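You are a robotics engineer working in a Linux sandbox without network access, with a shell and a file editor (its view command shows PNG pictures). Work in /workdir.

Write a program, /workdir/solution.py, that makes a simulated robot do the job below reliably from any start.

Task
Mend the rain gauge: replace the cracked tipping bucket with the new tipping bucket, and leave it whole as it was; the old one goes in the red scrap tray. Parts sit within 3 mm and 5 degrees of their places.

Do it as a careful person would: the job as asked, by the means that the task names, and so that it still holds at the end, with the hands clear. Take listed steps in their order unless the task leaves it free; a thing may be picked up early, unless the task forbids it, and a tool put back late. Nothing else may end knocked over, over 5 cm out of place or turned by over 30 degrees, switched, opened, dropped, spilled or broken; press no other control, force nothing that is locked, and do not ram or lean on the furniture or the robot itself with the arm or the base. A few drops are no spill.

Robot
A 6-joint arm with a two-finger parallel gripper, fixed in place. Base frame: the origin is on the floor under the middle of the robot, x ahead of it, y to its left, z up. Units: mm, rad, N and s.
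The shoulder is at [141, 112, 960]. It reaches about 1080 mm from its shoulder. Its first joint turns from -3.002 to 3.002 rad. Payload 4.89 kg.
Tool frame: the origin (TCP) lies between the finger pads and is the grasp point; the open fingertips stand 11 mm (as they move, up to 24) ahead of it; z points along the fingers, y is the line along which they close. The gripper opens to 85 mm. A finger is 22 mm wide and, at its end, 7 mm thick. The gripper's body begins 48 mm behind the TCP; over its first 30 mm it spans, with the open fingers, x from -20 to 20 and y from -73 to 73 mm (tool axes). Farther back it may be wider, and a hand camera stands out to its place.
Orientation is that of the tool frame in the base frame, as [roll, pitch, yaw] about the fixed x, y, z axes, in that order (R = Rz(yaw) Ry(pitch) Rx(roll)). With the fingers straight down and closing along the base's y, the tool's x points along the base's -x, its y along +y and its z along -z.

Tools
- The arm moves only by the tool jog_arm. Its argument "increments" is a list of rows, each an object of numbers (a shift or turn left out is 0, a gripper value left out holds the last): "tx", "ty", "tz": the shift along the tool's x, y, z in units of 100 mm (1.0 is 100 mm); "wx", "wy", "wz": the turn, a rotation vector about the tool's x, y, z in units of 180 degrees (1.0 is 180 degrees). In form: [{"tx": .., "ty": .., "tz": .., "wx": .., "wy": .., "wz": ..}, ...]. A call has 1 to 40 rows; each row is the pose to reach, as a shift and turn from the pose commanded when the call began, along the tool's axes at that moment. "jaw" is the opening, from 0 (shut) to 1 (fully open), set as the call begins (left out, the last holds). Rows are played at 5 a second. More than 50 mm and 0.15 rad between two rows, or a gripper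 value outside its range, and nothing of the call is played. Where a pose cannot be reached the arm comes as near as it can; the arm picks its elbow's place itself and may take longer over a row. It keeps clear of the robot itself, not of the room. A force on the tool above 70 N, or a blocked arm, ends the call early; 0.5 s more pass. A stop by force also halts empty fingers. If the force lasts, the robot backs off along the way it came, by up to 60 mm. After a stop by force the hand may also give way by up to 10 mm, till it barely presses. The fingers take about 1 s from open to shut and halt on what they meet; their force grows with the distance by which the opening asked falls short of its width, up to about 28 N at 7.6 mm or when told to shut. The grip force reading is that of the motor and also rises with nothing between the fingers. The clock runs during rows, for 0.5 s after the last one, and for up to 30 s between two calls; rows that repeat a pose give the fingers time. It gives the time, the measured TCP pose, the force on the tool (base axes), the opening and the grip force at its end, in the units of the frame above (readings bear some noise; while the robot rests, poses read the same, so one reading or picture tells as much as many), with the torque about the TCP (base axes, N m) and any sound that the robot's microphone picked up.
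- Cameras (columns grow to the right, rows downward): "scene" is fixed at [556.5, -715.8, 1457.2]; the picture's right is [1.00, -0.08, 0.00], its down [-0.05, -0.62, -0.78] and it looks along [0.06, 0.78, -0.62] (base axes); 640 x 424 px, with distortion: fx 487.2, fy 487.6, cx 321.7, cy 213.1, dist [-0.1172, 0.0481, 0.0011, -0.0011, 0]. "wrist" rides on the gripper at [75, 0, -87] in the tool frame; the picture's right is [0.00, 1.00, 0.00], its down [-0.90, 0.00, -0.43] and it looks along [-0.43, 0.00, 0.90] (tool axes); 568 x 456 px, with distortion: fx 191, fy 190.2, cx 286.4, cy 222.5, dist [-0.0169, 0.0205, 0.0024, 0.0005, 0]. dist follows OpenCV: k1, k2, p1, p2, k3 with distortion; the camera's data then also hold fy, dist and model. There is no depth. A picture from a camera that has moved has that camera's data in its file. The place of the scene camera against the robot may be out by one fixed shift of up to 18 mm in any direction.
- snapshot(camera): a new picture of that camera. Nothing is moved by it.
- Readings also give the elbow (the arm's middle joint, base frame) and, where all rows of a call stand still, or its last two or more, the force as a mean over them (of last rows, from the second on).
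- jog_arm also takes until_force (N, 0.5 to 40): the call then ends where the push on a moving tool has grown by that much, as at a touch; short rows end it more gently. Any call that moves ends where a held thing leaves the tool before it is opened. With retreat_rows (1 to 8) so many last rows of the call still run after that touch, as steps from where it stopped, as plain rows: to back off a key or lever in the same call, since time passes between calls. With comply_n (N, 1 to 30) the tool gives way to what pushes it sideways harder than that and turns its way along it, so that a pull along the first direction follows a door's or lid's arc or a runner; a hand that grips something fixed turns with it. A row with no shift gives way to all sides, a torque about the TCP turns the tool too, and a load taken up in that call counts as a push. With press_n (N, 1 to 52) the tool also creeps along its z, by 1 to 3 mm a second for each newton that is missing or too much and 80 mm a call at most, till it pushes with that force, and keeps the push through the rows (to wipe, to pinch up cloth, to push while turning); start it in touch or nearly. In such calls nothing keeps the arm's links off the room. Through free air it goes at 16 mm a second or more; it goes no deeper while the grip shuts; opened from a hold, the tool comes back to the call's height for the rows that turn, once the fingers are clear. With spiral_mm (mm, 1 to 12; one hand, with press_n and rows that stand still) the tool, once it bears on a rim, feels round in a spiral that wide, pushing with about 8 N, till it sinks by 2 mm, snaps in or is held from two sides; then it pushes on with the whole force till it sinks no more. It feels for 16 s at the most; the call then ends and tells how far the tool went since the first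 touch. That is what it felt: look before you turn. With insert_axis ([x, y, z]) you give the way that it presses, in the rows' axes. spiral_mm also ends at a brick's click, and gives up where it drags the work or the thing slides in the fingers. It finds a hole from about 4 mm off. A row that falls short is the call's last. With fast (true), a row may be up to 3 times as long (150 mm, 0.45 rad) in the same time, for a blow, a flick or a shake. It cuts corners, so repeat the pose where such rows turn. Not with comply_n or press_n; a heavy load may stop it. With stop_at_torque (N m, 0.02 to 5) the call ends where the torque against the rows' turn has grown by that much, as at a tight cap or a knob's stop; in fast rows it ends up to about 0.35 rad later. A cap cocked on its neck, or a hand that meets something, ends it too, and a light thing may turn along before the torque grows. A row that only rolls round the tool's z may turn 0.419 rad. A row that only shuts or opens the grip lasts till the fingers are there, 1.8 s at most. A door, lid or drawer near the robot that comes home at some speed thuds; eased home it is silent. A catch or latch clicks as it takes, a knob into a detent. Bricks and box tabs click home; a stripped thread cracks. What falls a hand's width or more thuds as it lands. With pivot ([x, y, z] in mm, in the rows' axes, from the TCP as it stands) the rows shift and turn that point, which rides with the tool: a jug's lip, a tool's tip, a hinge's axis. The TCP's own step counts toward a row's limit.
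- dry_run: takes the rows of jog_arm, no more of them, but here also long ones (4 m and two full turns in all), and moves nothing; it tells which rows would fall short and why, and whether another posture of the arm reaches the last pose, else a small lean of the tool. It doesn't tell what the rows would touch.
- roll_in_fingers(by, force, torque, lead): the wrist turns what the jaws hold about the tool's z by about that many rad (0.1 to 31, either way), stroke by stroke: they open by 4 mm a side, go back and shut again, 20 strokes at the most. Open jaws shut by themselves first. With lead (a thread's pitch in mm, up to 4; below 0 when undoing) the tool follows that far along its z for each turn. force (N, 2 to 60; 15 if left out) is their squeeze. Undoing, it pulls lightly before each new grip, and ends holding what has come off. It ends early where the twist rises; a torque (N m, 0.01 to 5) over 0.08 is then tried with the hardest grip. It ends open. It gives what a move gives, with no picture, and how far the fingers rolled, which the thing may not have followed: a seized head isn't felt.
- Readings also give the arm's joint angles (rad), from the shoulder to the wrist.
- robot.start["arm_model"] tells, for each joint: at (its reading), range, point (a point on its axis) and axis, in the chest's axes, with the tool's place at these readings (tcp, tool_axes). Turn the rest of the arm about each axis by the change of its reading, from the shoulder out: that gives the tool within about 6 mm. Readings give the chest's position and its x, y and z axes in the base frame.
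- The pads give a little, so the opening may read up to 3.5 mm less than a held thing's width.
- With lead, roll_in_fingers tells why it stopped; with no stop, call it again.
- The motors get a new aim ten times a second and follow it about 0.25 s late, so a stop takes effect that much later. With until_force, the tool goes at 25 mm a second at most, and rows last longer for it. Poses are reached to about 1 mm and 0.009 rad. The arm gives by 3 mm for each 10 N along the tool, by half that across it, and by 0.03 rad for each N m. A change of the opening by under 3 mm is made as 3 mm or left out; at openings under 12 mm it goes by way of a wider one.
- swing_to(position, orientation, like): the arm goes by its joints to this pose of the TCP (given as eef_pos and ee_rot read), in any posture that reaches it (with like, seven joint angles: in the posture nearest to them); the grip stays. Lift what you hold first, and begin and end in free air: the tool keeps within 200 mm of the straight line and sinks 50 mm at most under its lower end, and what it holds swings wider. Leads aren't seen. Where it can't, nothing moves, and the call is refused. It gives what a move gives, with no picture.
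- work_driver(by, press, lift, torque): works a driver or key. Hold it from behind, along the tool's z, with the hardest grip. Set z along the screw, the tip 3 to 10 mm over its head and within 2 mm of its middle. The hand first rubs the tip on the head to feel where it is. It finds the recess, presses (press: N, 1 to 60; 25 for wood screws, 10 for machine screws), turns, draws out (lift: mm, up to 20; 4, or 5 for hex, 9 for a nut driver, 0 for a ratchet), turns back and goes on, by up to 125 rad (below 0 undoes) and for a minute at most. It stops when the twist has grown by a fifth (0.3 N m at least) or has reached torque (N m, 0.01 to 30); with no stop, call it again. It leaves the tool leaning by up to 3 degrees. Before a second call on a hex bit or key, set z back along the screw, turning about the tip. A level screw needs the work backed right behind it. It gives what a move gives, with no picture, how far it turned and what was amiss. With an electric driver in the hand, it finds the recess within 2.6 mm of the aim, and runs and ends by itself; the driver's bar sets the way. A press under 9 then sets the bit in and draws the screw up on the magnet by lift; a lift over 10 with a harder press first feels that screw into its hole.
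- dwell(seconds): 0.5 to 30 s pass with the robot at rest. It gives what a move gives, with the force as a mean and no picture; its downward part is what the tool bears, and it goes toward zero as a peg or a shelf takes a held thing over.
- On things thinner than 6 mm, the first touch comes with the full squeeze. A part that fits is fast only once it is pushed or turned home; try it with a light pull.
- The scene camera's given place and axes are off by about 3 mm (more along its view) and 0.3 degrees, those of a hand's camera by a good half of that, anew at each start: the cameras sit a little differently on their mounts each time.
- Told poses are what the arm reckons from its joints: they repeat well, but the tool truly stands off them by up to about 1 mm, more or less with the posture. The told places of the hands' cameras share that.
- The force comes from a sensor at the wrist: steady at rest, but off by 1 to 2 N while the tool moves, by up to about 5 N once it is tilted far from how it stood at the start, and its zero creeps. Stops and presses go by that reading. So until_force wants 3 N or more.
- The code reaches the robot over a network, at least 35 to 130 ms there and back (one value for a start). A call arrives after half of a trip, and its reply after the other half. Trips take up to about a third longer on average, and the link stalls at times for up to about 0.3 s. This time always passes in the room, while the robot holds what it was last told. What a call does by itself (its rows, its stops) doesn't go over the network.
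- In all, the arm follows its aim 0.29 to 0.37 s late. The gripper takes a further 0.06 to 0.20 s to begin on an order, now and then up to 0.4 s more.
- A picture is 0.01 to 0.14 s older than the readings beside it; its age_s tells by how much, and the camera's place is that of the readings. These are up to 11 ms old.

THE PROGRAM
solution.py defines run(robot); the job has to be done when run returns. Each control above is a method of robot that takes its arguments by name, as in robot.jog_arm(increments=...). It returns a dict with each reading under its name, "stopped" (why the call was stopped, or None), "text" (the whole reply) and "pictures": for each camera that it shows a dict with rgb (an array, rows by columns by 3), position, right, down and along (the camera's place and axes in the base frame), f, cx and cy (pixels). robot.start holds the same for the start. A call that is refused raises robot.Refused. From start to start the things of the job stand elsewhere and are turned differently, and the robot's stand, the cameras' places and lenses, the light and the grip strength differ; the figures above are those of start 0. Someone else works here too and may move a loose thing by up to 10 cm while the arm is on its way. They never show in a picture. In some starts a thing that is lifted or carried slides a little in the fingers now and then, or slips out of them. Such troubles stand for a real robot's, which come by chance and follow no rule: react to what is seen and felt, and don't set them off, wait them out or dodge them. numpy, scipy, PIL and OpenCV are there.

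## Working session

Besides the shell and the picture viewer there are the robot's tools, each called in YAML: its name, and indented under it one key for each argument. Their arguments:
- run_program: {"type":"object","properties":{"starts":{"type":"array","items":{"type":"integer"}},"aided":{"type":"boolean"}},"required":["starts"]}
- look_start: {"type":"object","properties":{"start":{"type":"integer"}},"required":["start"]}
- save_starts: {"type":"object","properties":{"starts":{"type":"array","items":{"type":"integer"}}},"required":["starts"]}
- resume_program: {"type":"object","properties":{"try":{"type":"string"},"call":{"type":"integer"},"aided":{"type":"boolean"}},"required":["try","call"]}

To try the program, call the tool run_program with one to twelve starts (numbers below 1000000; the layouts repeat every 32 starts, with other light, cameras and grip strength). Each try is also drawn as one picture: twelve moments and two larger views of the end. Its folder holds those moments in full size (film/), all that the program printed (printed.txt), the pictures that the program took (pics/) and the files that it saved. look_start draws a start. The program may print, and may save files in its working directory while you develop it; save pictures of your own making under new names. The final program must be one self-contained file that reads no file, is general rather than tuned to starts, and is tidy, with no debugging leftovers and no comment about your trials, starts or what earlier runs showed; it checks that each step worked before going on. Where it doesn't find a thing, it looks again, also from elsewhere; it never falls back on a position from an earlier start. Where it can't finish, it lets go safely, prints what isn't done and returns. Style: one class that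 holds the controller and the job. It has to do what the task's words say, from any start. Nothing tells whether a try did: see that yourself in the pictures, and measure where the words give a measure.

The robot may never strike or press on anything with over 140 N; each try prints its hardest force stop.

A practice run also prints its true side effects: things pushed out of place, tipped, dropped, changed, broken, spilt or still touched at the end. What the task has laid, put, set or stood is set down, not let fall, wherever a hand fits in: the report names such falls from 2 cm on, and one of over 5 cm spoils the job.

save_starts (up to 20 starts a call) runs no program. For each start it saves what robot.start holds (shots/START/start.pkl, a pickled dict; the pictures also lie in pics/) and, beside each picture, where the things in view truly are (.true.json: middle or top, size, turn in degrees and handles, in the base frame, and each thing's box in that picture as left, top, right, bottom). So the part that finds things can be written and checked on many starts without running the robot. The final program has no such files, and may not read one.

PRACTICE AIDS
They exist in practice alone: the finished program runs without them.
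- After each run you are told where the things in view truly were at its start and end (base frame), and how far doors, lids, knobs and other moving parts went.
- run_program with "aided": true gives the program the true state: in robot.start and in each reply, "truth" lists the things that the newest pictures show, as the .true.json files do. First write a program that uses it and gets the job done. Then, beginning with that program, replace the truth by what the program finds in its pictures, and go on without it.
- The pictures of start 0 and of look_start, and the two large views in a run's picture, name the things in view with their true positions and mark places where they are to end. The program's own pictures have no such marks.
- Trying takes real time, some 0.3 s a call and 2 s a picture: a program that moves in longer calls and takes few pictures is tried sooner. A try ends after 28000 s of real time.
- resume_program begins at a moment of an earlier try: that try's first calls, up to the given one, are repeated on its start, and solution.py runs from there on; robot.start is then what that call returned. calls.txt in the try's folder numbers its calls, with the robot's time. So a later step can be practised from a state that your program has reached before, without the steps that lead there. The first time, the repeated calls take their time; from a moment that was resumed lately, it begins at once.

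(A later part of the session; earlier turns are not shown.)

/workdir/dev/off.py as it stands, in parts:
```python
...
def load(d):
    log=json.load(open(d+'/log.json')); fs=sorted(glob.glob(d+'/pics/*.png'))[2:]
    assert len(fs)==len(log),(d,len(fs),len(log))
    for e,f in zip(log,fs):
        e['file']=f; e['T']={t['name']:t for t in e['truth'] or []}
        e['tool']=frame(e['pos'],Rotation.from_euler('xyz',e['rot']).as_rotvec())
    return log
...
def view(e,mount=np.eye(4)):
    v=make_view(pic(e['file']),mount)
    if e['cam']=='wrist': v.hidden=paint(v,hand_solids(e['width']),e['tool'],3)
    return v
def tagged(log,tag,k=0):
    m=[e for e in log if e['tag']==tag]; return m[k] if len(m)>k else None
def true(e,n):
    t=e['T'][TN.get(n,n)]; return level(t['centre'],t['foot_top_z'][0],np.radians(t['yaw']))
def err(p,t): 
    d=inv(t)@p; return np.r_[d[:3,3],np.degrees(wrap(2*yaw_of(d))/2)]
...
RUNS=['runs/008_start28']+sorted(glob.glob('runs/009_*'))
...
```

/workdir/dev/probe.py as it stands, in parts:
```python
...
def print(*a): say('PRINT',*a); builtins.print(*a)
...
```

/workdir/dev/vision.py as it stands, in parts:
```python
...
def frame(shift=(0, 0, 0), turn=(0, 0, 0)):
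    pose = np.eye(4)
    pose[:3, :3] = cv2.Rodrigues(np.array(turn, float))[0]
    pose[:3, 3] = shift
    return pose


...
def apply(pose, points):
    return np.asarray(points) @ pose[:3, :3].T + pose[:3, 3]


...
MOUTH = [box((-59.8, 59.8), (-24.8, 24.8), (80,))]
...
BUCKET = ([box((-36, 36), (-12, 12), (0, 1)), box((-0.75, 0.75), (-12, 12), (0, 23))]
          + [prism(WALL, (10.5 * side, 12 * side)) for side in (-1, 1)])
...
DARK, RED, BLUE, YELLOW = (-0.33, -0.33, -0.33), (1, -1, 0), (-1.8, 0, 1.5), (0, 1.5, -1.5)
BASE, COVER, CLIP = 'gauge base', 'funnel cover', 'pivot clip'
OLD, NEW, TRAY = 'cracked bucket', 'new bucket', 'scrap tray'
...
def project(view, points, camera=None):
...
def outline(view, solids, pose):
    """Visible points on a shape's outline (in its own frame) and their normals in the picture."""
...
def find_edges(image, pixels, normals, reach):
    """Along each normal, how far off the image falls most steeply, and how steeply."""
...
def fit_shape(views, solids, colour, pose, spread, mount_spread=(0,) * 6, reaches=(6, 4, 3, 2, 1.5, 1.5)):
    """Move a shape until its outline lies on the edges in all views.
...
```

```bash
cd /workdir && cat runs/015_start3/trace.txt | cut -c1-200 | grep -v '^ *#.*t=' | head -260
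```

```text
survey
  #2 pic 0
    fit 1.00 <318.0,834.1,754.4 y-86.8 t0.0>
    fit 0.53 <317.0,844.1,754.4 y-87.2 t0.0>
  SPOT funnel cover <318.0,834.1,754.4 y-86.8 t0.0> TRUE [318.0, 834.0, 794.0] z[754.0, 834.0] y-87.0 t0
  SPOT scrap tray <476.5,924.6,738.0 y170.0 t0.0> TRUE [473.0, 922.0, 753.0] z[738.0, 768.0] y174.0 t0
    fit 0.99 <343.1,643.2,738.0 y13.8 t0.0>
  SPOT new bucket <343.1,643.2,738.0 y13.8 t0.0> TRUE [343.0, 643.0, 749.0] z[738.0, 761.0] y14.0 t0
  calibrate view
    #4 pic 1
    #6 pic 2
      fit 1.00 <317.2,833.8,754.4 y-86.9 t0.0>
    GAP -0.1
    #8 pic 3
      fit 1.00 <317.2,833.8,754.4 y-86.8 t0.0>
  MOUNT [1.77 0.95 2.08] [ 1.66 -2.95  0.27] <317.2,833.8,754.4 y-86.8 t0.0> TRUE [318.0, 834.0, 794.0] z[754.0, 834.0] y-87.0 t0 board <402.0,874.1,738.0 y90.0 t0.0>
take_off funnel cover
  pick funnel cover
    find funnel cover
      #11 pic 4
        fit 0.91 <317.4,833.9,754.4 y-86.8 t0.0>
        fit 0.91 <317.4,833.9,754.4 y-86.8 t0.0>
      SPOT funnel cover <317.4,833.9,754.4 y-86.8 t0.0> TRUE [318.0, 834.0, 794.0] z[754.0, 834.0] y-87.0 t0
    GAP -0.4
    #14 pic 5
      fit 0.99 <317.2,833.7,754.4 y-86.8 t0.0>
      fit 0.99 <317.2,833.7,754.4 y-86.8 t0.0>
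    SPOT funnel cover <317.2,833.7,754.4 y-86.8 t0.0> TRUE [318.0, 834.0, 794.0] z[754.0, 834.0] y-87.0 t0
    #17 pic 6
      fit 1.00 <316.8,834.3,825.5 y-86.8 t0.3v>
    HOLD funnel cover [-0.23  0.31 58.57] [ 0.01 -0.09  0.06] <317.0,834.3,767.7 y-86.8 t0.2> TRUE [317.0, 834.0, 808.0] z[768.0, 848.0] y-87.0 t0
  put_down <492.0,724.1,738.0 y-90.0 t0.0>
    GAP 0.3 foot [119.35 168.69  -6.07]
    GAP 11.6 foot [118.82 168.6  -16.77]
    let_go
    #25 pic 7
      fit 1.00 <492.0,724.0,738.0 y-90.1 t0.0>
      fit 1.00 <492.0,724.0,738.0 y-90.1 t0.0>
    SPOT funnel cover <492.0,724.0,738.0 y-90.1 t0.0> TRUE [492.0, 724.0, 778.0] z[738.0, 818.0] y-90.0 t0
take_off pivot clip
  pick pivot clip
    find pivot clip
      #27 pic 8
        fit 0.98 <316.9,834.6,760.0 y92.9 t0.0>
        fit 0.51 <313.7,845.8,738.0 y93.3 t0.0>
        fit 0.97 <316.9,834.6,760.0 y-86.7 t0.0>
      SPOT pivot clip <316.9,834.6,760.0 y92.9 t0.0> TRUE [318.0, 834.0, 781.0] z[760.0, 802.0] y-87.0 t0
    GAP 0.2
    #30 pic 9
      fit 0.91 <317.1,833.9,760.0 y93.5 t0.0>
      fit 0.27 <316.3,857.1,738.0 y93.4 t0.0>
      fit 0.92 <317.1,833.9,760.0 y-86.4 t0.0>
    SPOT pivot clip <317.1,833.9,760.0 y-86.4 t0.0> TRUE [318.0, 834.0, 781.0] z[760.0, 802.0] y-87.0 t0
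    #33 pic 10
      fit 0.91 <317.1,835.2,805.6 y-87.0 t0.0v>
    HOLD pivot clip [ 0.49  0.09 33.  ] [ 0.   -0.52 -0.02] <316.9,834.0,773.1 y-87.0 t0.4> TRUE [317.0, 833.0, 794.0] z[773.0, 815.0] y-87.0 t0
  put_down <402.0,544.1,738.0 y-90.0 t0.0>
    GAP 0.0 foot [293.81  67.5  -12.  ]
    GAP 11.7 foot [293.92  67.6  -22.3 ]
    let_go
    #41 pic 11
      fit 0.95 <400.9,544.1,738.0 y90.5 t0.0>
      fit 0.95 <400.9,544.1,738.0 y-89.5 t0.0>
    SPOT pivot clip <400.9,544.1,738.0 y90.5 t0.0> TRUE [401.0, 543.0, 759.0] z[738.0, 780.0] y-90.0 t0
scrap_old
  pick cracked bucket
    find cracked bucket
      #43 pic 12
        fit 0.97 <316.4,834.3,768.0 y93.4 t0.0>
        fit 0.47 <318.9,840.9,738.0 y92.4 t0.0>
        fit 0.97 <316.4,834.3,768.0 y-86.6 t0.0>
      SPOT cracked bucket <316.4,834.3,768.0 y93.4 t0.0> TRUE [317.0, 833.0, 779.0] z[768.0, 791.0] y-87.0 t0
    GAP -0.3
    #46 pic 13
      fit 1.00 <316.6,833.9,768.0 y93.2 t0.0>
      fit 0.16 <314.8,850.1,738.0 y88.5 t0.0>
      fit 1.00 <316.6,833.9,768.0 y-86.8 t0.0>
    SPOT cracked bucket <316.6,833.9,768.0 y93.2 t0.0> TRUE [317.0, 833.0, 779.0] z[768.0, 791.0] y-87.0 t0
    #49 pic 14
      fit 0.95 <316.6,834.3,817.4 y-86.8 t0.6v>
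    HOLD cracked bucket [ 0.68  0.29 34.94] [-0.01  0.3   0.04] <316.5,833.8,782.2 y-86.7 t0.5> TRUE [317.0, 833.0, 793.0] z[781.0, 804.0] y-87.0 t0
  find scrap tray
    #52 pic 15
    SPOT scrap tray <471.7,923.7,738.0 y0.0 t0.0> TRUE [473.0, 922.0, 753.0] z[738.0, 768.0] y174.0 t0
  put_down <465.6,910.0,742.0 y180.0 t0.0>
    GAP 0.0 foot [-78.03 157.63  -7.25]
    GAP 13.1 foot [-78.08 158.43 -16.15]
    let_go
    #59 pic 16
      fit 0.95 <471.1,917.4,738.0 y0.7 t0.0>
      fit 0.97 <469.6,916.7,742.0 y0.7 t0.0>
      fit 0.97 <469.7,916.8,742.0 y-179.3 t0.0>
    SPOT cracked bucket <469.6,916.7,742.0 y0.7 t0.0> TRUE [470.0, 916.0, 753.0] z[742.0, 765.0] y-180.0 t0
put_in new bucket
  pick new bucket
    find new bucket
      #61 pic 17
        fit 0.80 <343.0,643.9,738.0 y14.2 t0.0>
        fit 0.80 <343.0,643.9,738.0 y14.2 t0.0>
        fit 0.78 <343.0,643.9,738.0 y-165.7 t0.0>
      SPOT new bucket <343.0,643.9,738.0 y14.2 t0.0> TRUE [343.0, 643.0, 749.0] z[738.0, 761.0] y14.0 t0
    GAP -0.2
    #64 pic 18
      fit 0.00 <327.1,641.3,738.0 y120.0 t0.0>
      fit 0.00 <343.0,643.9,738.0 y-165.8 t0.0>
    SPOT new bucket None TRUE [414.0, 711.0, 749.0] z[738.0, 761.0] y14.0 t0
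PRINT Trouble: the new bucket is no longer where it was.
recover
put_in new bucket
  pick new bucket
    find new bucket
      #67 pic 19
        fit 0.00 <343.0,643.9,738.0 y-165.8 t0.0>
      SPOT new bucket None TRUE [414.0, 711.0, 749.0] z[738.0, 761.0] y14.0 t0
      search new bucket
        #70 pic 20
          fit 1.00 <414.3,711.6,738.0 y14.0 t0.0>
          fit 1.00 <414.4,711.7,738.0 y14.0 t0.0>
          fit 0.00 <343.0,643.9,738.0 y-165.8 t0.0>
        SPOT new bucket <414.3,711.6,738.0 y14.0 t0.0> TRUE [414.0, 711.0, 749.0] z[738.0, 761.0] y14.0 t0
      #72 pic 21
        fit 0.90 <413.8,711.9,738.0 y13.9 t0.0>
        fit 0.89 <413.9,712.0,738.0 y13.8 t0.0>
        fit 0.90 <413.8,711.9,738.0 y-166.0 t0.0>
      SPOT new bucket <413.8,711.9,738.0 y13.9 t0.0> TRUE [414.0, 711.0, 749.0] z[738.0, 761.0] y14.0 t0
    GAP -0.5
    #75 pic 22
      fit 0.69 <414.1,711.8,738.0 y13.9 t0.0>
      fit 0.69 <414.1,711.8,738.0 y-166.0 t0.0>
    SPOT new bucket <414.1,711.8,738.0 y13.9 t0.0> TRUE [414.0, 711.0, 749.0] z[738.0, 761.0] y14.0 t0
    #78 pic 23
      fit 0.38 <413.6,711.9,787.0 y-166.4 t0.0v>
      fit 0.31 <415.3,712.2,789.3 y-166.3 t6.6v>
      fit 0.21 <413.8,711.8,786.1 y-166.3 t7.8v>
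      fit 0.37 <414.3,712.0,783.7 y-166.3 t1.0v>
      fit 0.05 <413.9,711.9,783.1 y-166.4 t7.9v>
      fit 0.47 <412.4,711.4,782.1 y-166.3 t6.6v>
      fit 0.52 <414.8,711.9,780.0 y-166.3 t2.4v>
      fit 0.18 <412.8,711.7,776.7 y-166.4 t10.7v>
      fit 0.67 <413.4,711.7,776.4 y-166.3 t7.8v>
      fit 0.65 <415.5,712.2,775.6 y-166.3 t3.8v>
      fit 0.19 <413.4,711.7,774.0 y-166.3 t9.4v>
      fit 0.72 <413.6,711.8,774.3 y-166.3 t8.8v>
      fit 0.39 <412.9,711.7,790.3 y-166.3 t0.0v>
      fit 0.30 <414.6,712.1,792.5 y-166.3 t7.3v>
      fit 0.12 <413.5,711.9,788.7 y-166.3 t6.7v>
    HOLD new bucket [-5.37 -0.02 47.5 ] [ 0.   -8.47 -0.02] <419.0,713.4,739.4 y-166.3 t8.6> TRUE [414.0, 712.0, 763.0] z[752.0, 775.0] y14.0 t0
  install
    sight_base
      #81 pic 24
        fit 1.00 <317.1,834.4,738.0 y-86.6 t0.0>
        fit 1.00 <317.1,834.4,738.0 y-86.6 t0.0>
      SPOT gauge base <317.1,834.4,738.0 y-86.6 t0.0> TRUE [318.0, 833.0, 757.0] z[738.0, 776.0] y-87.0 t0
    #83 pic 25
      fit 0.49 <317.0,835.1,883.4 y-86.7 t7.6v>
      fit 0.28 <317.1,835.9,883.6 y-86.7 t17.3v>
      fit 0.53 <317.1,833.4,880.9 y-86.7 t4.7v>
      fit 0.51 <317.0,834.6,881.1 y-86.7 t6.1v>
      fit 0.23 <317.1,833.5,876.5 y-86.7 t19.7v>
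      fit 0.54 <317.1,832.8,879.1 y-86.7 t3.3v>
      fit 0.33 <316.9,835.2,875.3 y-86.7 t6.1v>
      fit 0.26 <317.1,832.8,873.8 y-86.7 t18.2v>
      fit 0.23 <317.0,833.9,873.8 y-86.7 t0.8v>
      fit 0.31 <316.9,835.1,871.8 y-86.7 t5.1v>
      fit 0.22 <317.1,832.9,869.1 y-86.8 t17.8v>
      fit 0.27 <317.0,833.0,869.9 y-86.7 t1.8v>
      fit 0.47 <317.0,835.9,885.5 y-86.7 t9.2v>
      fit 0.51 <316.7,836.2,887.8 y-86.8 t18.1v>
      fit 0.49 <317.1,834.0,883.5 y-86.7 t6.0v>
PRINT Trouble: the new bucket cannot be made out in the fingers.
recover
  put_down <322.0,654.1,738.0 y180.0 t0.0>
    GAP 0.3 foot [179.16  -5.15 -19.67]
    GAP 4.4 foot [179.85  -5.39 -37.58]
    let_go
    #90 pic 26
      fit 0.81 <318.0,654.3,738.0 y-0.1 t0.0>
      fit 0.82 <317.9,654.3,738.0 y-0.1 t0.0>
      fit 0.82 <318.1,654.3,738.0 y179.9 t0.0>
    SPOT new bucket <317.9,654.3,738.0 y-0.1 t0.0> TRUE [318.0, 654.0, 749.0] z[738.0, 761.0] y0.0 t0
put_in new bucket
  pick new bucket
    find new bucket
      #92 pic 27
        fit 0.94 <318.1,654.5,738.0 y-0.6 t0.0>
        fit 0.95 <318.1,654.5,738.0 y-0.6 t0.0>
        fit 0.94 <318.2,654.5,738.0 y179.4 t0.0>
      SPOT new bucket <318.1,654.5,738.0 y-0.6 t0.0> TRUE [318.0, 654.0, 749.0] z[738.0, 761.0] y0.0 t0
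    GAP 0.4
    #95 pic 28
      fit 0.63 <317.9,654.2,738.0 y0.1 t0.0>
      fit 0.06 <304.7,654.3,738.0 y90.5 t0.0>
      fit 0.63 <317.9,654.2,738.0 y-179.9 t0.0>
    SPOT new bucket <317.9,654.2,738.0 y0.1 t0.0> TRUE [318.0, 654.0, 749.0] z[738.0, 761.0] y0.0 t0
    #98 pic 29
      fit 0.67 <318.9,654.4,787.1 y179.5 t0.0v>
      fit 0.37 <320.2,654.2,789.5 y179.5 t5.9v>
      fit 0.58 <318.3,654.2,782.6 y179.5 t3.8v>
      fit 0.63 <319.0,654.4,784.8 y179.5 t1.3v>
      fit 0.21 <319.0,654.4,783.4 y179.5 t7.6v>
      fit 0.73 <318.1,654.2,779.7 y179.5 t6.3v>
      fit 0.51 <318.9,654.3,782.0 y179.5 t3.5v>
      fit 0.26 <317.8,654.4,778.1 y179.5 t10.5v>
      fit 0.87 <317.9,654.3,777.4 y179.5 t8.2v>
    HOLD new bucket [-4.08 -0.04 45.18] [ 0.   -8.24 -0.01] <322.5,654.4,742.3 y179.5 t8.2> TRUE [318.0, 654.0, 763.0] z[752.0, 775.0] y0.0 t0
  install
    sight_base
      #101 pic 30
        fit 1.00 <317.0,833.7,738.0 y-87.0 t0.0>
        fit 1.00 <317.0,833.7,738.0 y-87.0 t0.0>
      SPOT gauge base <317.0,833.7,738.0 y-87.0 t0.0> TRUE [318.0, 833.0, 757.0] z[738.0, 776.0] y-87.0 t0
    #103 pic 31
      fit 0.53 <317.2,836.7,835.5 y-86.9 t8.3v>
      fit 0.65 <316.9,836.3,836.9 y-87.0 t19.0v>
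      fit 0.54 <317.2,835.1,832.9 y-86.9 t5.3v>
      fit 0.53 <317.2,836.1,833.6 y-86.9 t6.8v>
      fit 0.43 <317.4,836.1,832.8 y-86.9 t18.0v>
      fit 0.52 <317.3,834.4,831.1 y-86.9 t3.9v>
      fit 0.52 <317.2,835.7,831.3 y-86.9 t5.6v>
      fit 0.26 <317.2,835.7,827.7 y-86.9 t16.5v>
      fit 0.52 <317.3,833.8,829.4 y-86.9 t2.5v>
      fit 0.32 <317.0,836.3,825.2 y-86.9 t5.4v>
      fit 0.30 <317.3,835.5,823.8 y-86.9 t15.6v>
      fit 0.28 <317.1,834.2,823.6 y-86.9 t2.0v>
      fit 0.77 <317.4,837.8,838.3 y-86.8 t10.7v>
      fit 0.65 <316.9,836.0,838.7 y-87.0 t19.0v>
      fit 0.05 <317.0,837.4,839.6 y-86.9 t0.6v>
    HOLD new bucket [-2.82 -0.45 42.51] [ 0.02 -5.81 -0.08] <318.1,832.9,793.2 y-86.8 t2.5> TRUE [318.0, 832.0, 812.0] z[795.0, 828.0] y93.0 t8
    GAP 0.0 foot [-0.22  0.05 14.02]
    #105 pic 32
      fit 0.77 <317.0,835.9,824.7 y-86.9 t6.1v>
      fit 0.61 <316.4,834.3,823.8 y-86.9 t16.4v>
      fit 0.60 <317.1,833.7,824.6 y-86.9 t2.2v>
      fit 0.75 <317.0,835.7,823.1 y-86.9 t5.0v>
      fit 0.45 <316.9,834.3,819.4 y-86.9 t15.2v>
      fit 0.56 <316.8,833.9,819.4 y-86.9 t1.1v>
      fit 0.54 <316.8,835.0,820.4 y-86.9 t2.9v>
      fit 0.53 <317.0,834.5,816.6 y-86.9 t14.8v>
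      fit 0.53 <316.8,833.4,817.6 y-86.9 t0.3v>
      fit 0.41 <316.6,835.9,814.7 y-86.9 t2.8v>
      fit 0.49 <317.0,834.8,814.1 y-86.8 t14.6v>
      fit 0.54 <316.8,832.9,815.8 y-86.9 t1.8v>
      fit 0.78 <316.8,836.2,826.3 y-86.9 t7.2v>
      fit 0.90 <316.2,837.8,830.8 y-86.9 t11.6v>
    HOLD new bucket [ 0.01 -0.   36.33] [-0.    0.08 -0.02] <317.0,831.8,788.5 y-86.9 t5.9> TRUE [317.0, 832.0, 801.0] z[786.0, 816.0] y93.0 t6
    align <317.2,833.8,782.0 y-86.8 t0.0>
    GAP -0.2 foot [ 0.03 -0.4  -0.23]
    let_go
    #112 pic 33
      fit 0.95 <316.5,833.8,767.0 y-86.8 t1.6>
put_in pivot clip
  pick pivot clip
    find pivot clip
      #114 pic 34
        fit 0.98 <400.8,544.2,738.0 y89.8 t0.0>
        fit 0.98 <400.8,544.2,738.0 y-90.2 t0.0>
      SPOT pivot clip <400.8,544.2,738.0 y89.8 t0.0> TRUE [401.0, 543.0, 759.0] z[738.0, 780.0] y-90.0 t0
    GAP -0.3
    #117 pic 35
      fit 0.97 <401.0,543.7,738.0 y90.4 t0.0>
```

```bash
cd /workdir && ls runs/015_start3/pics | head -8; ls runs/015_start28/pics | head -5; cat dev/off.py; cat dev/mont.py; sed -n 25,36p runs/015_start28/calls.txt | cut -c1-400
```

```text
000_scene.json
000_scene.png
000_wrist.json
000_wrist.png
003_wrist.json
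003_wrist.png
006_wrist.json
006_wrist.png
000_scene.json
000_scene.png
000_wrist.json
000_wrist.png
004_wrist.json
import sys,json,glob,pickle,time
sys.path.insert(0,'/workdir/dev')
from vision import *
np.set_printoptions(precision=2,suppress=True,linewidth=200)
TN={BASE:'rain gauge base',COVER:'funnel cover',CLIP:'pivot clip',OLD:'cracked tipping bucket',NEW:'new tipping bucket',TRAY:'red scrap tray'}
def load(d):
    log=json.load(open(d+'/log.json')); fs=sorted(glob.glob(d+'/pics/*.png'))[2:]
    assert len(fs)==len(log),(d,len(fs),len(log))
    for e,f in zip(log,fs):
        e['file']=f; e['T']={t['name']:t for t in e['truth'] or []}
        e['tool']=frame(e['pos'],Rotation.from_euler('xyz',e['rot']).as_rotvec())
    return log
def pic(f):
    p=json.load(open(f[:-4]+'.json')); p['rgb']=cv2.imread(f)[:,:,::-1].copy(); return p
def view(e,mount=np.eye(4)):
    v=make_view(pic(e['file']),mount)
    if e['cam']=='wrist': v.hidden=paint(v,hand_solids(e['width']),e['tool'],3)
    return v
def tagged(log,tag,k=0):
    m=[e for e in log if e['tag']==tag]; return m[k] if len(m)>k else None
def true(e,n):
    t=e['T'][TN.get(n,n)]; return level(t['centre'],t['foot_top_z'][0],np.radians(t['yaw']))
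def err(p,t): 
    d=inv(t)@p; return np.r_[d[:3,3],np.degrees(wrap(2*yaw_of(d))/2)]
def calib(log):
    es=[tagged(log,t) for t in('side cover','high funnel cover','at funnel cover')]
    T=true(es[0],COVER)
    return fit_shape([view(e) for e in es],MOUTH,DARK,level(T[:2,3],754,yaw_of(es[2]['tool'])),[3,3,0,0,0,.03],[2,2,2,.002,.002,.002])
def board_of(log):
    for e in log:
        if 'grey kit board' in e['T']: return raised(true(e,'grey kit board'),8)
RUNS=['runs/008_start28']+sorted(glob.glob('runs/009_*'))
def calib(log):
    es=[tagged(log,t) for t in('survey','side cover','high funnel cover','at funnel cover')]
    T=true(es[1],COVER); P0=level(T[:2,3],754,yaw_of(es[3]['tool']))
    a=fit_shape([view(e) for e in es[:3]],MOUTH,DARK,P0,[5,5,0,0,0,.05],[2.5,2.5,2.5,.003,.003,.003],reaches=(8,6,4,3,2,1.5,1.5))
    b=fit_shape([view(e,a.mount) for e in es],MOUTH,DARK,a.pose,[2,2,0,0,0,.01],[2,2,2,.002,.002,.002]); b.mount=a.mount@b.mount
    lens=np.mean([inv(e['tool'])@view(e).told for e in log if e['cam']=='wrist'],0)
    for e in log:
        if e['cam']=='wrist': e['tool']=view(e).told@inv(lens)
    return b
import sys,cv2,numpy as np
# usage: mont.py out cols scale x0,y0,x1,y1|all files...
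out,cols,sc,box=sys.argv[1],int(sys.argv[2]),float(sys.argv[3]),sys.argv[4]
g=1.0
fs=sys.argv[5:]
if fs[0].startswith('g='): g=float(fs[0][2:]); fs=fs[1:]
ims=[]
for f in fs:
    im=cv2.imread(f)
    if box!='all':
        x0,y0,x1,y1=map(int,box.split(',')); im=im[y0:y1,x0:x1]
    im=(255*(im/255.)**g).astype(np.uint8)
    im=cv2.resize(im,None,fx=sc,fy=sc,interpolation=cv2.INTER_CUBIC if sc>=1 else cv2.INTER_AREA)
    p=f.split('/'); cv2.putText(im,(p[1] if len(p)>2 else '')[-9:]+' '+p[-1][:-4],(3,14),0,0.45,(0,255,255),1); ims.append(im)
h=max(i.shape[0] for i in ims); w=max(i.shape[1] for i in ims)
ims=[cv2.copyMakeBorder(i,0,h-i.shape[0],0,w-i.shape[1],0) for i in ims]
while len(ims)%cols: ims.append(ims[0]*0)
cv2.imwrite(out,np.vstack([np.hstack(ims[i:i+cols]) for i in range(0,len(ims),cols)]))
25 113.2 s snapshot
26 135.7 s jog_arm
27 135.9 s snapshot
28 137.8 s jog_arm
29 141.6 s jog_arm
30 142.9 s jog_arm
31 143.1 s snapshot
32 146.1 s snapshot
33 159.9 s jog_arm
34 160.1 s snapshot
35 176.7 s jog_arm
36 176.9 s snapshot
```

```bash
cd /workdir; python3 dev/mont.py /tmp/m.png 2 1.3 all runs/015_start28/pics/004_wrist.png runs/015_start3/pics/075_wrist.png runs/015_start3/pics/078_wrist.png runs/015_start3/pics/105_wrist.png; ls runs/015_start28/pics runs/015_start3/pics | grep png | tr '\n' ' '
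```

```text
000_scene.png 000_wrist.png 004_wrist.png 008_wrist.png 009_scene.png 012_wrist.png 016_wrist.png 017_scene.png 020_wrist.png 024_wrist.png 025_scene.png 028_wrist.png 032_wrist.png 033_scene.png 036_wrist.png 041_wrist.png 042_scene.png 045_wrist.png 048_wrist.png 051_wrist.png 052_scene.png 055_wrist.png 057_wrist.png 058_scene.png 061_wrist.png 063_wrist.png 065_wrist.png 067_wrist.png 071_wrist.png 073_wrist.png 079_wrist.png 082_wrist.png 088_wrist.png 091_wrist.png 097_wrist.png 100_wrist.png 106_wrist.png 109_wrist.png 115_wrist.png 118_wrist.png 000_scene.png 000_wrist.png 003_wrist.png 006_wrist.png 008_wrist.png 011_wrist.png 014_wrist.png 018_wrist.png 021_wrist.png 032_wrist.png 034_wrist.png 038_wrist.png 042_wrist.png 052_wrist.png 055_wrist.png 059_wrist.png 062_wrist.png 066_wrist.png 074_wrist.png 077_wrist.png 081_wrist.png 084_wrist.png 087_wrist.png 090_wrist.png 094_wrist.png 097_wrist.png 101_wrist.png 103_wrist.png 112_wrist.png 114_wrist.png 118_wrist.png 121_wrist.png 124_wrist.png 127_wrist.png 129_wrist.png 137_wrist.png 139_wrist.png 143_wrist.png 146_wrist.png 149_wrist.png 152_wrist.png 154_wrist.png 166_wrist.png 168_wrist.png 172_wrist.png 175_wrist.png 178_wrist.png 181_wrist.png 184_wrist.png 199_wrist.png [ WARN:0@0.061] global loadsave.cpp:275 findDecoder imread_('runs/015_start3/pics/075_wrist.png'): can't open/read file: check file path/integrity
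Traceback (most recent call last):
  File "/workdir/dev/mont.py", line 12, in <module>
    im=(255*(im/255.)**g).astype(np.uint8)
             ~~^~~~~
TypeError: unsupported operand type(s) for /: 'NoneType' and 'float'
```

```bash
cd /workdir && cat > dev/pf.sh <<'E'
# usage: pf.sh run idx... -> file names of logged pictures
d=runs/$1; shift; for i in "$@"; do ls $d/pics/*.png | sed -n "$((i+3))p"; done
E
python3 dev/mont.py /tmp/m.png 2 1.3 all $(sh dev/pf.sh 015_start28 0) $(sh dev/pf.sh 015_start3 22 23 32)
```

```text
(no output)
```

View /tmp/m.png

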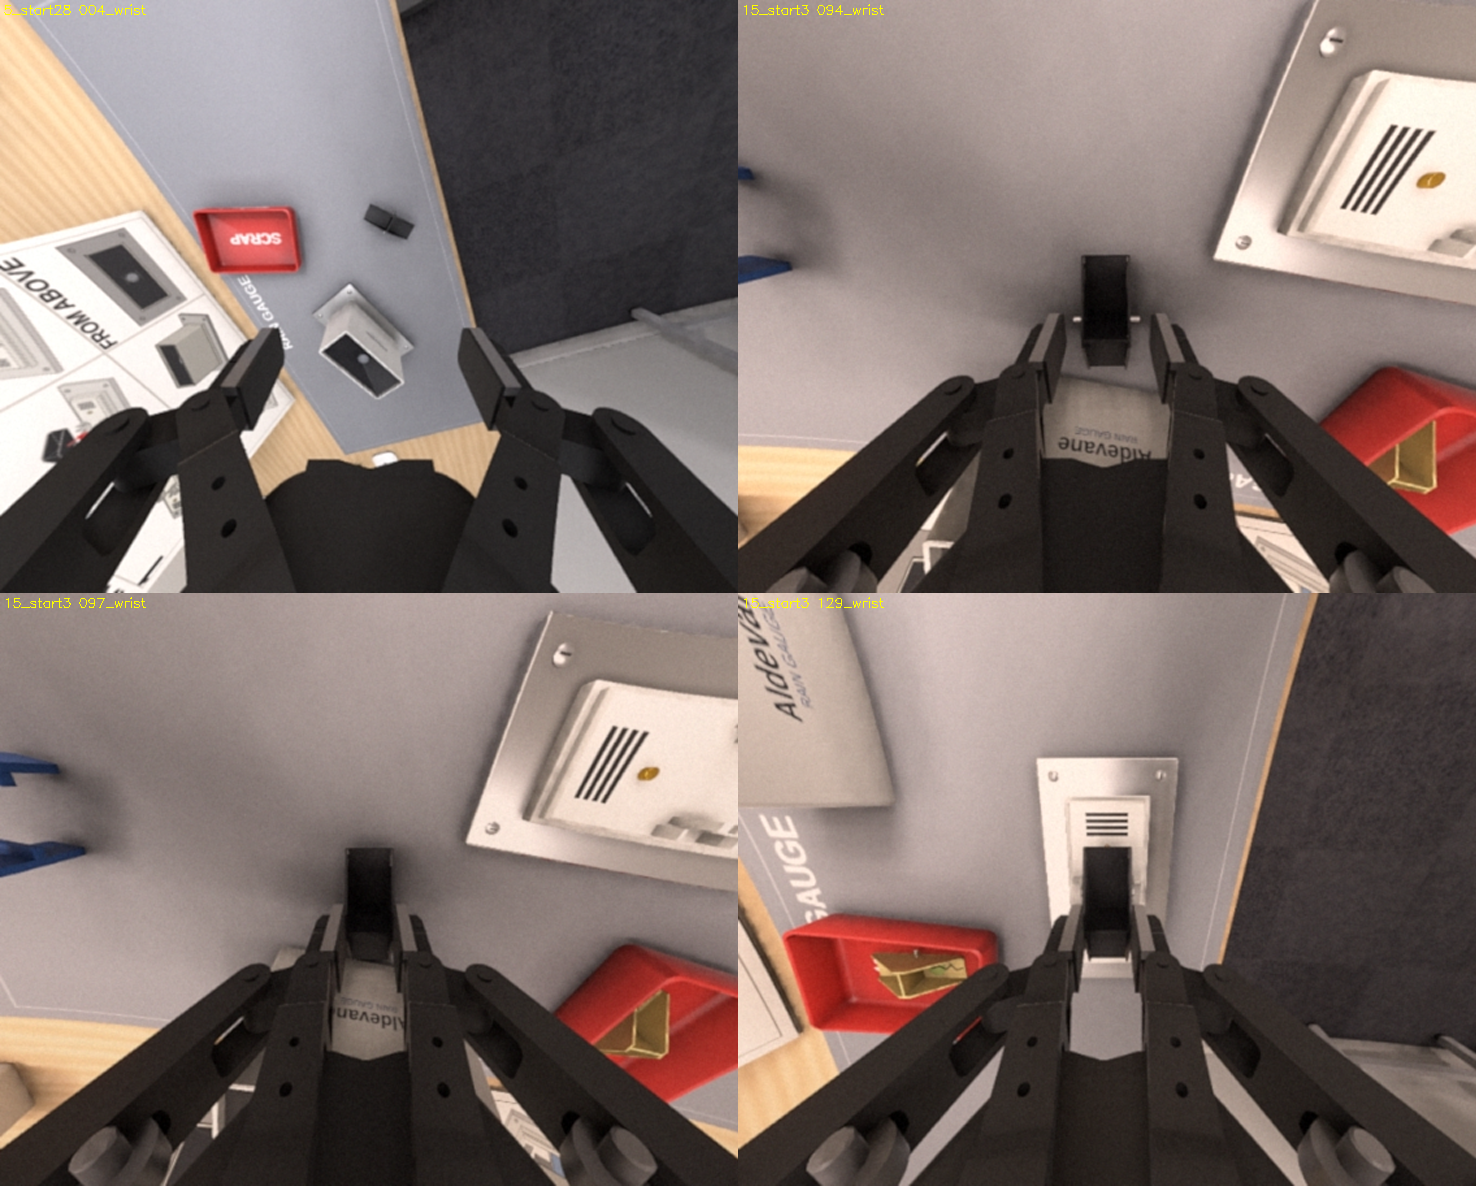

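```bash
cd /workdir && cat >> dev/off.py <<'E'
def overlay(v,solids,pose,box=None,sc=6,g=0.6,colour=None):
    pts,n=outline(v,solids,pose); px=project(v,apply(pose,pts))
    if box is None:
        a=project(v,apply(pose,np.concatenate(solids))); c=(a.min(0)+a.max(0))/2; h=max(np.ptp(a,axis=0))/2+10
        box=[int(c[0]-h),int(c[1]-h),int(c[0]+h),int(c[1]+h)]; sc=600/(box[2]-box[0])
    x0,y0,x1,y1=box; P=100
    im=cv2.copyMakeBorder(np.uint8(255*(v.rgb[...,::-1]/255)**g),P,P,P,P,0)[y0+P:y1+P,x0+P:x1+P]
    im=cv2.resize(im,None,fx=sc,fy=sc,interpolation=cv2.INTER_CUBIC)
    if colour is not None: off,fall=find_edges(v.rgb@np.float32(colour),px,n,1.5)
    for i,p in enumerate(px):
        q=(p+0.5-(x0,y0))*sc
        c=(0,255,0) if colour is None or (abs(off[i])<.8 and fall[i]>6) else ((0,0,255) if fall[i]<=6 else (0,255,255))
        cv2.circle(im,(int(q[0]),int(q[1])),2,c,-1)
    return cv2.resize(im,(600,600))
def show(ims,cols=3,out='/tmp/m.png'):
    ims=list(ims)
    while len(ims)%cols: ims.append(ims[0]*0)
    cv2.imwrite(out,np.vstack([np.hstack(ims[i:i+cols]) for i in range(0,len(ims),cols)]))
E
cat > /tmp/a.py <<'E'
from off import *
ims=[]
L=load('runs/015_start28'); e=L[0]; v=view(e)
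f=fit_shape([v],MOUTH,DARK,true(e,COVER),(3,3,0,0,0,.1)); print(f.support); ims.append(overlay(v,MOUTH,f.pose,colour=DARK))
L=load('runs/015_start3'); M=frame([1.77,0.95,2.08],np.array([1.66,-2.95,0.27])/1e3)
for i in (17,22,23,28,29):
    e=L[i]; v=view(e,M); T=true(e,NEW)
    f=fit_shape([v],BUCKET,DARK,T,(1,1,0.5,0,0,.01),reaches=(2,1.5,1.5)); print(i,f.support,err(f.pose,T)); ims.append(overlay(v,BUCKET,f.pose,colour=DARK))
show(ims)
E
PYTHONPATH=$PYTHONPATH:dev python3 /tmp/a.py
```

```text
0.5131578947368421
17 0.8571428571428571 [ 0.18  0.61 -0.01  0.03]
22 0.7016129032258065 [ 0.29  0.68 -0.05 -0.03]
23 0.3815789473684211 [-0.16  0.3  -0.01 -0.06]
28 0.6341463414634146 [-0.04  0.19 -0.12  0.05]
29 0.6621621621621622 [-0.09 -0.56 -0.17  0.08]
```

View /tmp/m.png

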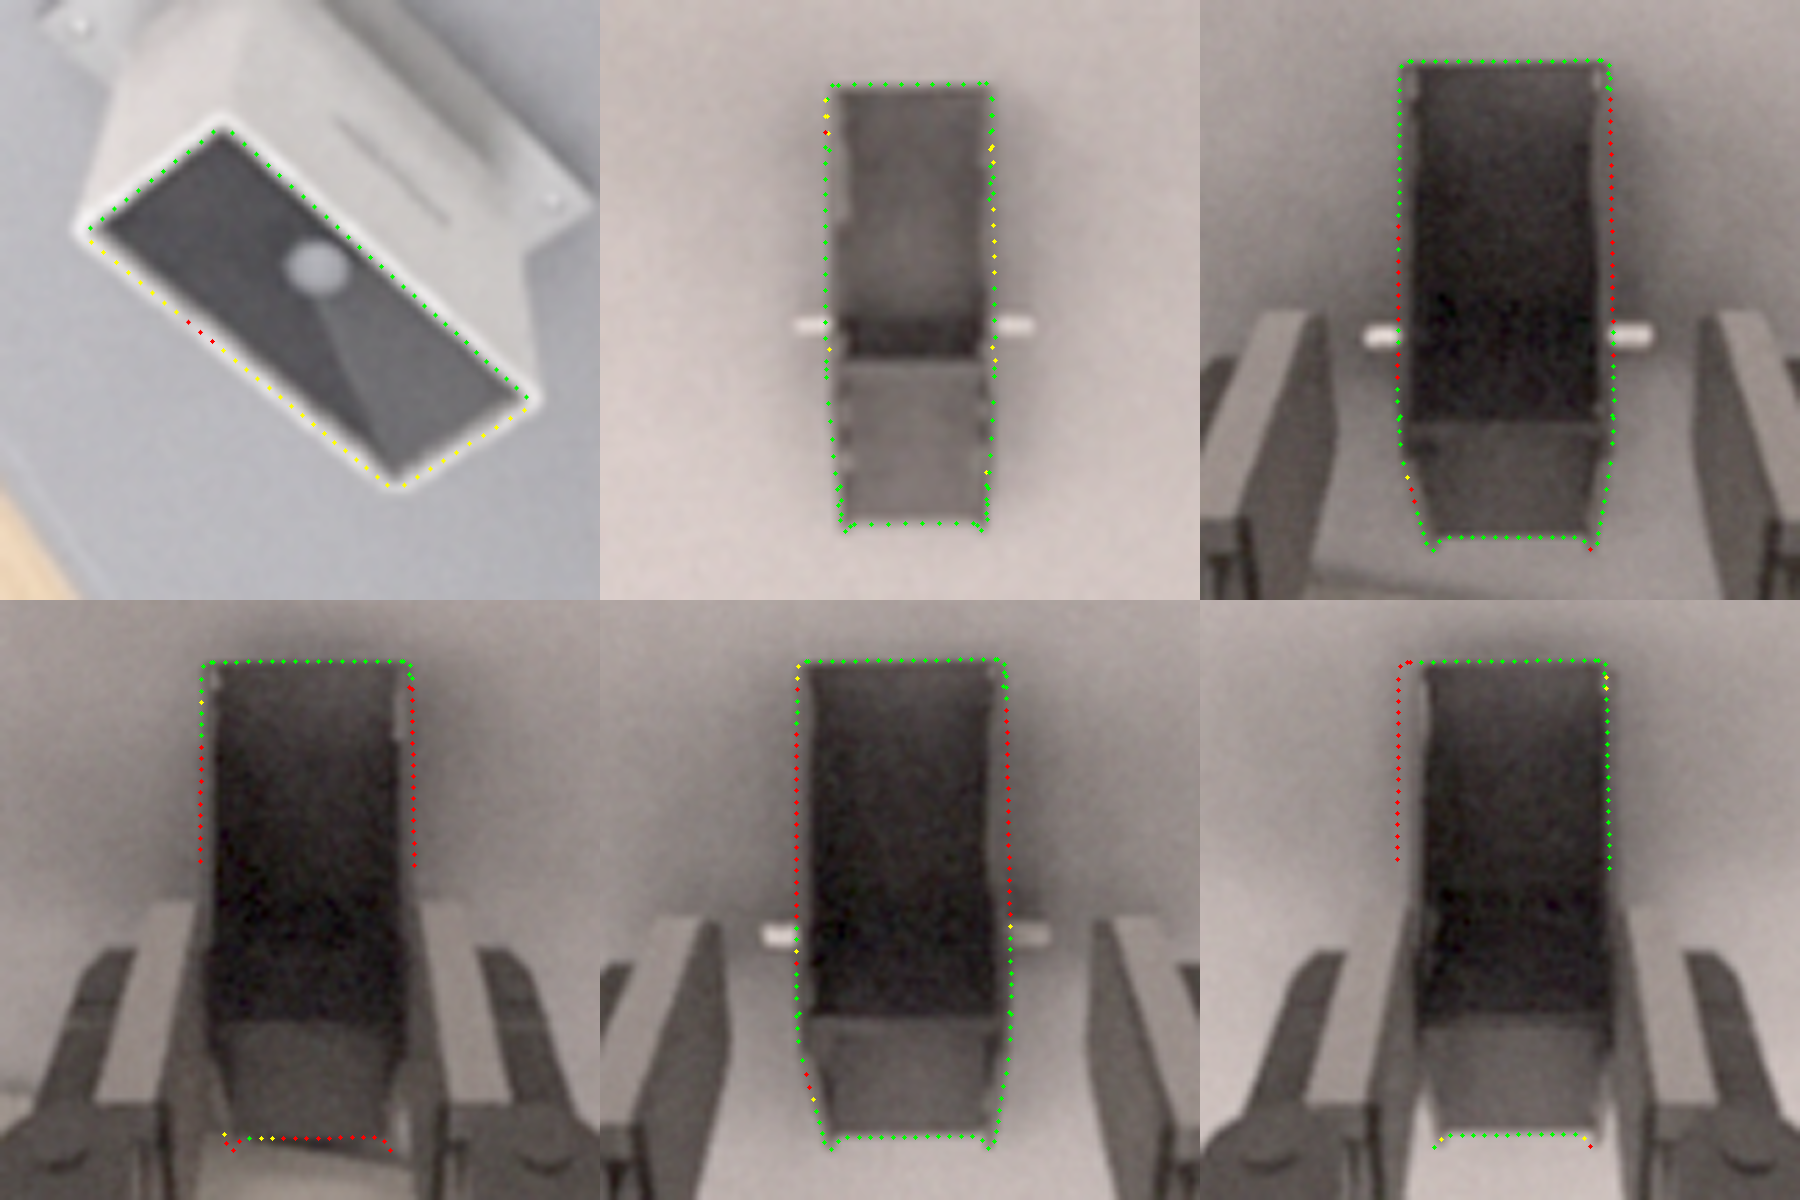

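```bash
cd /workdir && cat > /tmp/a.py <<'E'
from off import *
L=load('runs/015_start28'); e=L[0]; v=view(e)
for R in [(6,),(6,4),(6,4,3),(6,4,3,2),(6,4,3,2,1.5,1.5)]:
    f=fit_shape([v],MOUTH,DARK,true(e,COVER),(3,3,0,0,0,.1),reaches=R)
    pts,n=outline(v,MOUTH,f.pose); px=project(v,apply(f.pose,pts)); off,fall=find_edges(v.rgb@np.float32(DARK),px,n,4)
    print(R,round(f.support,2),[ (round(float(np.median(off[m])),2),int(np.median(fall[m]))) for m in (pts[:,0]>59.7,pts[:,0]<-59.7,pts[:,1]>24.7,pts[:,1]<-24.7)])
for d in RUNS:
    L=load(d); e=tagged(L,'survey'); v=view(e); f=fit_shape([v],MOUTH,DARK,true(e,COVER),(3,3,0,0,0,.1),reaches=(6,4,4))
    pts,n=outline(v,MOUTH,f.pose); px=project(v,apply(f.pose,pts)); off,fall=find_edges(v.rgb@np.float32(DARK),px,n,4)
    print(d,round(f.support,2),[ (round(float(np.median(off[m])),2),int(np.median(fall[m]))) for m in (pts[:,0]>59.7,pts[:,0]<-59.7,pts[:,1]>24.7,pts[:,1]<-24.7) if m.any()])
E
PYTHONPATH=$PYTHONPATH:dev python3 /tmp/a.py
```

```text
(6,) 1.0 [(-0.72, 69), (-0.76, 39), (-0.83, 48), (-0.83, 63)]
(6, 4) 1.0 [(-0.72, 69), (-0.76, 39), (-0.85, 48), (-0.81, 63)]
(6, 4, 3) 1.0 [(-0.71, 69), (-0.77, 39), (-0.86, 48), (-0.81, 63)]
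(6, 4, 3, 2) 1.0 [(-0.7, 68), (-0.79, 39), (-0.89, 48), (-0.77, 63)]
(6, 4, 3, 2, 1.5, 1.5) 0.51 [(-0.18, 69), (-1.24, 38), (-1.42, 48), (-0.2, 63)]
runs/008_start28 1.0 [(-0.55, 67), (-0.58, 47), (-0.72, 61), (-0.67, 77)]
runs/009_start1 1.0 [(-0.71, 80), (-0.8, 62), (-0.51, 88), (-0.51, 91)]
runs/009_start12 1.0 [(-0.88, 69), (-0.93, 45), (-0.74, 64), (-0.78, 52)]
runs/009_start17 0.99 [(-0.32, 72), (-0.29, 46), (-0.39, 75), (-0.38, 69)]
runs/009_start18 0.99 [(-0.12, 76), (-0.07, 86), (-0.42, 105), (-0.47, 63)]
runs/009_start2 0.99 [(-0.71, 71), (-0.86, 68), (-0.51, 80), (-0.5, 43)]
runs/009_start29 1.0 [(-0.81, 72), (-0.77, 57), (-0.7, 66), (-0.66, 74)]
runs/009_start3 0.97 [(0.03, 80), (0.04, 35), (-0.34, 75), (-0.26, 55)]
runs/009_start4 1.0 [(-1.0, 73), (-1.09, 48), (-0.76, 63), (-0.73, 72)]
runs/009_start5 1.0 [(-0.76, 77), (-0.72, 53), (-0.56, 83), (-0.57, 85)]
runs/009_start6 1.0 [(-0.8, 74), (-0.9, 60), (-0.61, 79), (-0.58, 53)]
```

```bash
cd /workdir && cat runs/015_start0/printed.txt; grep -n -B12 -A6 'slipped' runs/015_start0/trace.txt | cut -c1-230; grep -n -A14 'align' runs/015_start18/trace.txt | cut -c1-200 | head -90
```

```text
Trouble: the pivot clip slipped out of the fingers.
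Trouble: the pivot clip is nowhere to be seen.
Trouble: the pivot clip is nowhere to be seen.
Trouble: the pivot clip is nowhere to be seen.
Trouble: the pivot clip is nowhere to be seen.
Trouble: the pivot clip is nowhere to be seen.
Not done: put back the pivot clip; put back the funnel cover.
204-      fit 0.97 <482.3,36.1,738.0 y45.7 t0.0>
205-      fit 0.97 <482.3,36.1,738.0 y-134.3 t0.0>
206-    SPOT pivot clip <482.3,36.1,738.0 y45.7 t0.0> TRUE [481.0, 36.0, 759.0] z[738.0, 780.0] y45.0 t0
207-    #90 t=191.8 <482.0,36.9,770.4 y-134.4 t0.1v> e=[-0.16  0.23  0.34] F=[0.1, -0.4, 0.6] w=46.0 g=28.1  
208-    #91 t=193.7 <481.8,37.3,783.8 y-134.4 t0.1v> e=[-0.36  0.63 -0.26] F=[0.0, -0.1, -0.4] w=46.0 g=27.6  
209-    #92 pic 27
210-      fit 0.94 <482.0,37.0,783.4 y-134.4 t0.0v>
211-    HOLD pivot clip [ 0.53  0.09 32.58] [-0.01  0.26  0.01] <481.4,37.0,751.2 y-134.4 t0.2> TRUE [480.0, 37.0, 772.0] z[751.0, 793.0] y46.0 t0
212-  install
213-    sight_base
214-      #93 t=195.2 <481.8,37.2,805.8 y-134.4 t0.1v> e=[-0.36  0.53  0.18] F=[0.0, -0.3, 0.1] w=46.0 g=27.6  
215-      #94 t=197.7 <492.8,57.8,805.5 y176.0 t0.2v> e=[-12.7  -28.05  -0.18] F=[-0.3, -0.3, 0.3] w=13.2 g=1.3 STOP ['stopped in row 9: the held thing left the tool; the commanded pose is now the measured one']
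216:PRINT Trouble: the pivot clip slipped out of the fingers.
217-recover
218-  #95 t=199.2 <492.6,57.8,869.9 y176.1 t0.2v> e=[-0.2  0.  -0.1] F=[-0.2, 0.0, 0.0] w=0.0 g=20.3  
219-put_in pivot clip
220-  pick pivot clip
221-    find pivot clip
222-      #96 t=200.3 <492.6,57.7,869.7 y176.1 t0.2v> e=[ 0.33 -0.11 -0.3 ] F=[-0.2, 0.0, -0.1] w=0.0 g=20.2  
180:    align <318.2,798.4,782.0 y-122.6 t0.0>
181-      #78 t=161.3 <317.6,798.1,818.5 y-122.7 t0.5v> e=[-0.36 -0.09  0.57] F=[0.2, 0.2, 0.1] w=24.0 g=34.7  
182-    #79 t=164.0 <318.1,798.3,804.0 y-122.7 t0.5v> e=[0.14 0.11 0.07] F=[0.2, 0.1, 0.6] w=24.0 g=34.7  
183-    GAP 0.1 foot [-0.15  0.19  0.07]
184-    #80 t=165.2 <318.1,798.3,804.1 y-122.7 t0.5v> e=[0.  0.  0.1] F=[0.2, 0.3, 0.6] w=24.0 g=35.0  
185-    let_go
186-      #81 t=166.8 <318.1,798.3,804.1 y-122.7 t0.5v> e=[0.  0.  0.1] F=[0.1, 0.2, 0.6] w=44.0 g=0.0  
187-      #82 t=168.7 <317.9,798.2,833.9 y-122.7 t0.5v> e=[-0.2 -0.1 -0.1] F=[-0.3, 0.4, 0.1] w=44.0 g=0.0  
188-      #83 t=170.1 <317.7,798.4,870.1 y-122.7 t0.2v> e=[-0.34  0.13  0.1 ] F=[-0.2, 0.6, -0.1] w=44.0 g=0.1  
189-    #84 pic 24
190-      fit 0.94 <318.1,798.7,769.4 y-122.6 t5.0>
191-put_in pivot clip
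192-  pick pivot clip
193-    find pivot clip
194-      #85 t=173.4 <298.6,475.6,869.6 y-90.3 t0.3v> e=[-0.16 -0.11 -0.4 ] F=[-0.3, 0.7, 0.1] w=44.0 g=0.1  
--
229:    align <318.2,798.4,780.0 y-122.6 t0.0>
230-      #101 t=201.2 <318.8,798.4,812.4 y-122.3 t0.2v> e=[0.66 0.23 0.2 ] F=[0.1, 0.2, 0.6] w=46.0 g=34.0  
231-      #102 t=202.6 <317.4,798.3,812.6 y-122.3 t0.1v> e=[-0.1   0.24  0.4 ] F=[-0.3, 0.1, 0.2] w=46.0 g=34.2  
232-      #103 t=203.9 <318.1,798.0,812.4 y-122.3 t0.1v> e=[-0.07 -0.04  0.2 ] F=[0.0, 0.4, 0.3] w=46.0 g=34.2  
233-    #104 t=207.5 <318.7,798.3,793.1 y-122.3 t0.2v> e=[0.53 0.26 0.9 ] F=[-0.2, 0.2, 2.9] w=46.0 g=34.6  
234-    GAP 0.9 foot [-0.46  0.41  0.9 ]
235-    press_home 792.2 [0.  0.4 0.3]
236-      #105 t=208.8 <318.8,798.5,792.9 y-122.3 t0.2v> e=[0.64 0.47 2.7 ] F=[-0.6, -0.3, 5.8] w=46.0 g=34.0  
237-      #106 t=210.2 <318.9,798.6,792.8 y-122.3 t0.4v> e=[0.79 0.63 4.6 ] F=[-0.1, 0.4, 9.6] w=46.0 g=34.4  
238-      #107 t=211.6 <318.8,798.6,792.7 y-122.3 t0.4v> e=[0.7  0.63 6.5 ] F=[-0.3, 0.1, 11.1] w=46.0 g=34.8  
239-      #108 t=212.9 <318.5,798.6,792.0 y-122.3 t0.3v> e=[0.42 0.65 7.8 ] F=[-1.0, -0.5, 14.8] w=46.0 g=34.1  ['heard: snap']
240-    PRESSED pivot clip True gap -0.2 [-1.  -0.9 14.5]
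241-    #109 t=214.1 <318.5,798.7,792.0 y-122.4 t0.2v> e=[0.  0.1 0. ] F=[-0.5, 0.5, 1.9] w=46.0 g=34.6  
242-    let_go
243-      #110 t=215.7 <318.5,798.7,792.0 y-122.5 t0.2v> e=[0.  0.1 0. ] F=[-0.3, 0.3, 1.3] w=66.0 g=0.0  
--
285:    align <318.2,798.4,766.4 y-122.6 t0.0>
286-      #129 t=248.9 <318.4,798.6,824.5 y-122.6 t0.1v> e=[0.22 0.16 0.1 ] F=[-0.4, 0.4, -0.7] w=54.0 g=34.3  
287-    #130 t=251.5 <318.3,798.4,813.4 y-122.6 t0.2v> e=[ 0.12 -0.04  1.  ] F=[0.3, 0.3, 2.5] w=54.0 g=34.6  
288-    GAP 1.0 foot [-0.15  0.09  1.  ]
289-    press_home 812.4 [-0.4  0.4 -0.7]
290-      #131 t=252.9 <318.3,798.5,813.3 y-122.6 t0.2v> e=[0.06 0.07 2.9 ] F=[-0.1, -0.3, 6.4] w=54.0 g=34.4  
291-      #132 t=254.2 <318.4,798.8,813.3 y-122.6 t0.2v> e=[0.14 0.42 4.9 ] F=[-0.2, -0.7, 10.1] w=54.0 g=34.3  
292-      #133 t=255.6 <318.5,798.9,813.2 y-122.6 t0.2v> e=[0.22 0.61 6.8 ] F=[-0.7, -1.6, 12.0] w=54.0 g=34.6  
293-      #134 t=256.9 <318.7,798.6,813.2 y-122.6 t0.2v> e=[0.45 0.47 8.8 ] F=[-1.0, 0.6, 15.1] w=54.0 g=34.3  
294-      #135 t=258.3 <318.6,798.6,813.1 y-122.6 t0.3v> e=[ 0.4   0.46 10.7 ] F=[-0.4, -0.5, 18.6] w=54.0 g=34.7  
295-      #136 t=259.7 <318.5,798.8,813.0 y-122.6 t0.3v> e=[ 0.3   0.73 12.6 ] F=[-0.8, -1.5, 21.9] w=54.0 g=34.8  
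296-      #137 t=261.0 <318.2,798.6,812.0 y-122.6 t0.4v> e=[ 0.03  0.68 13.6 ] F=[-3.6, -2.6, 24.3] w=54.0 g=34.7  ['heard: snap']
297-    PRESSED funnel cover True gap -0.4 [-3.2 -3.  25. ]
298-    #138 t=262.2 <318.2,798.6,812.0 y-122.6 t0.3v> e=[0. 0. 0.] F=[-0.1, -0.4, 0.9] w=54.0 g=34.9  
299-    let_go
```

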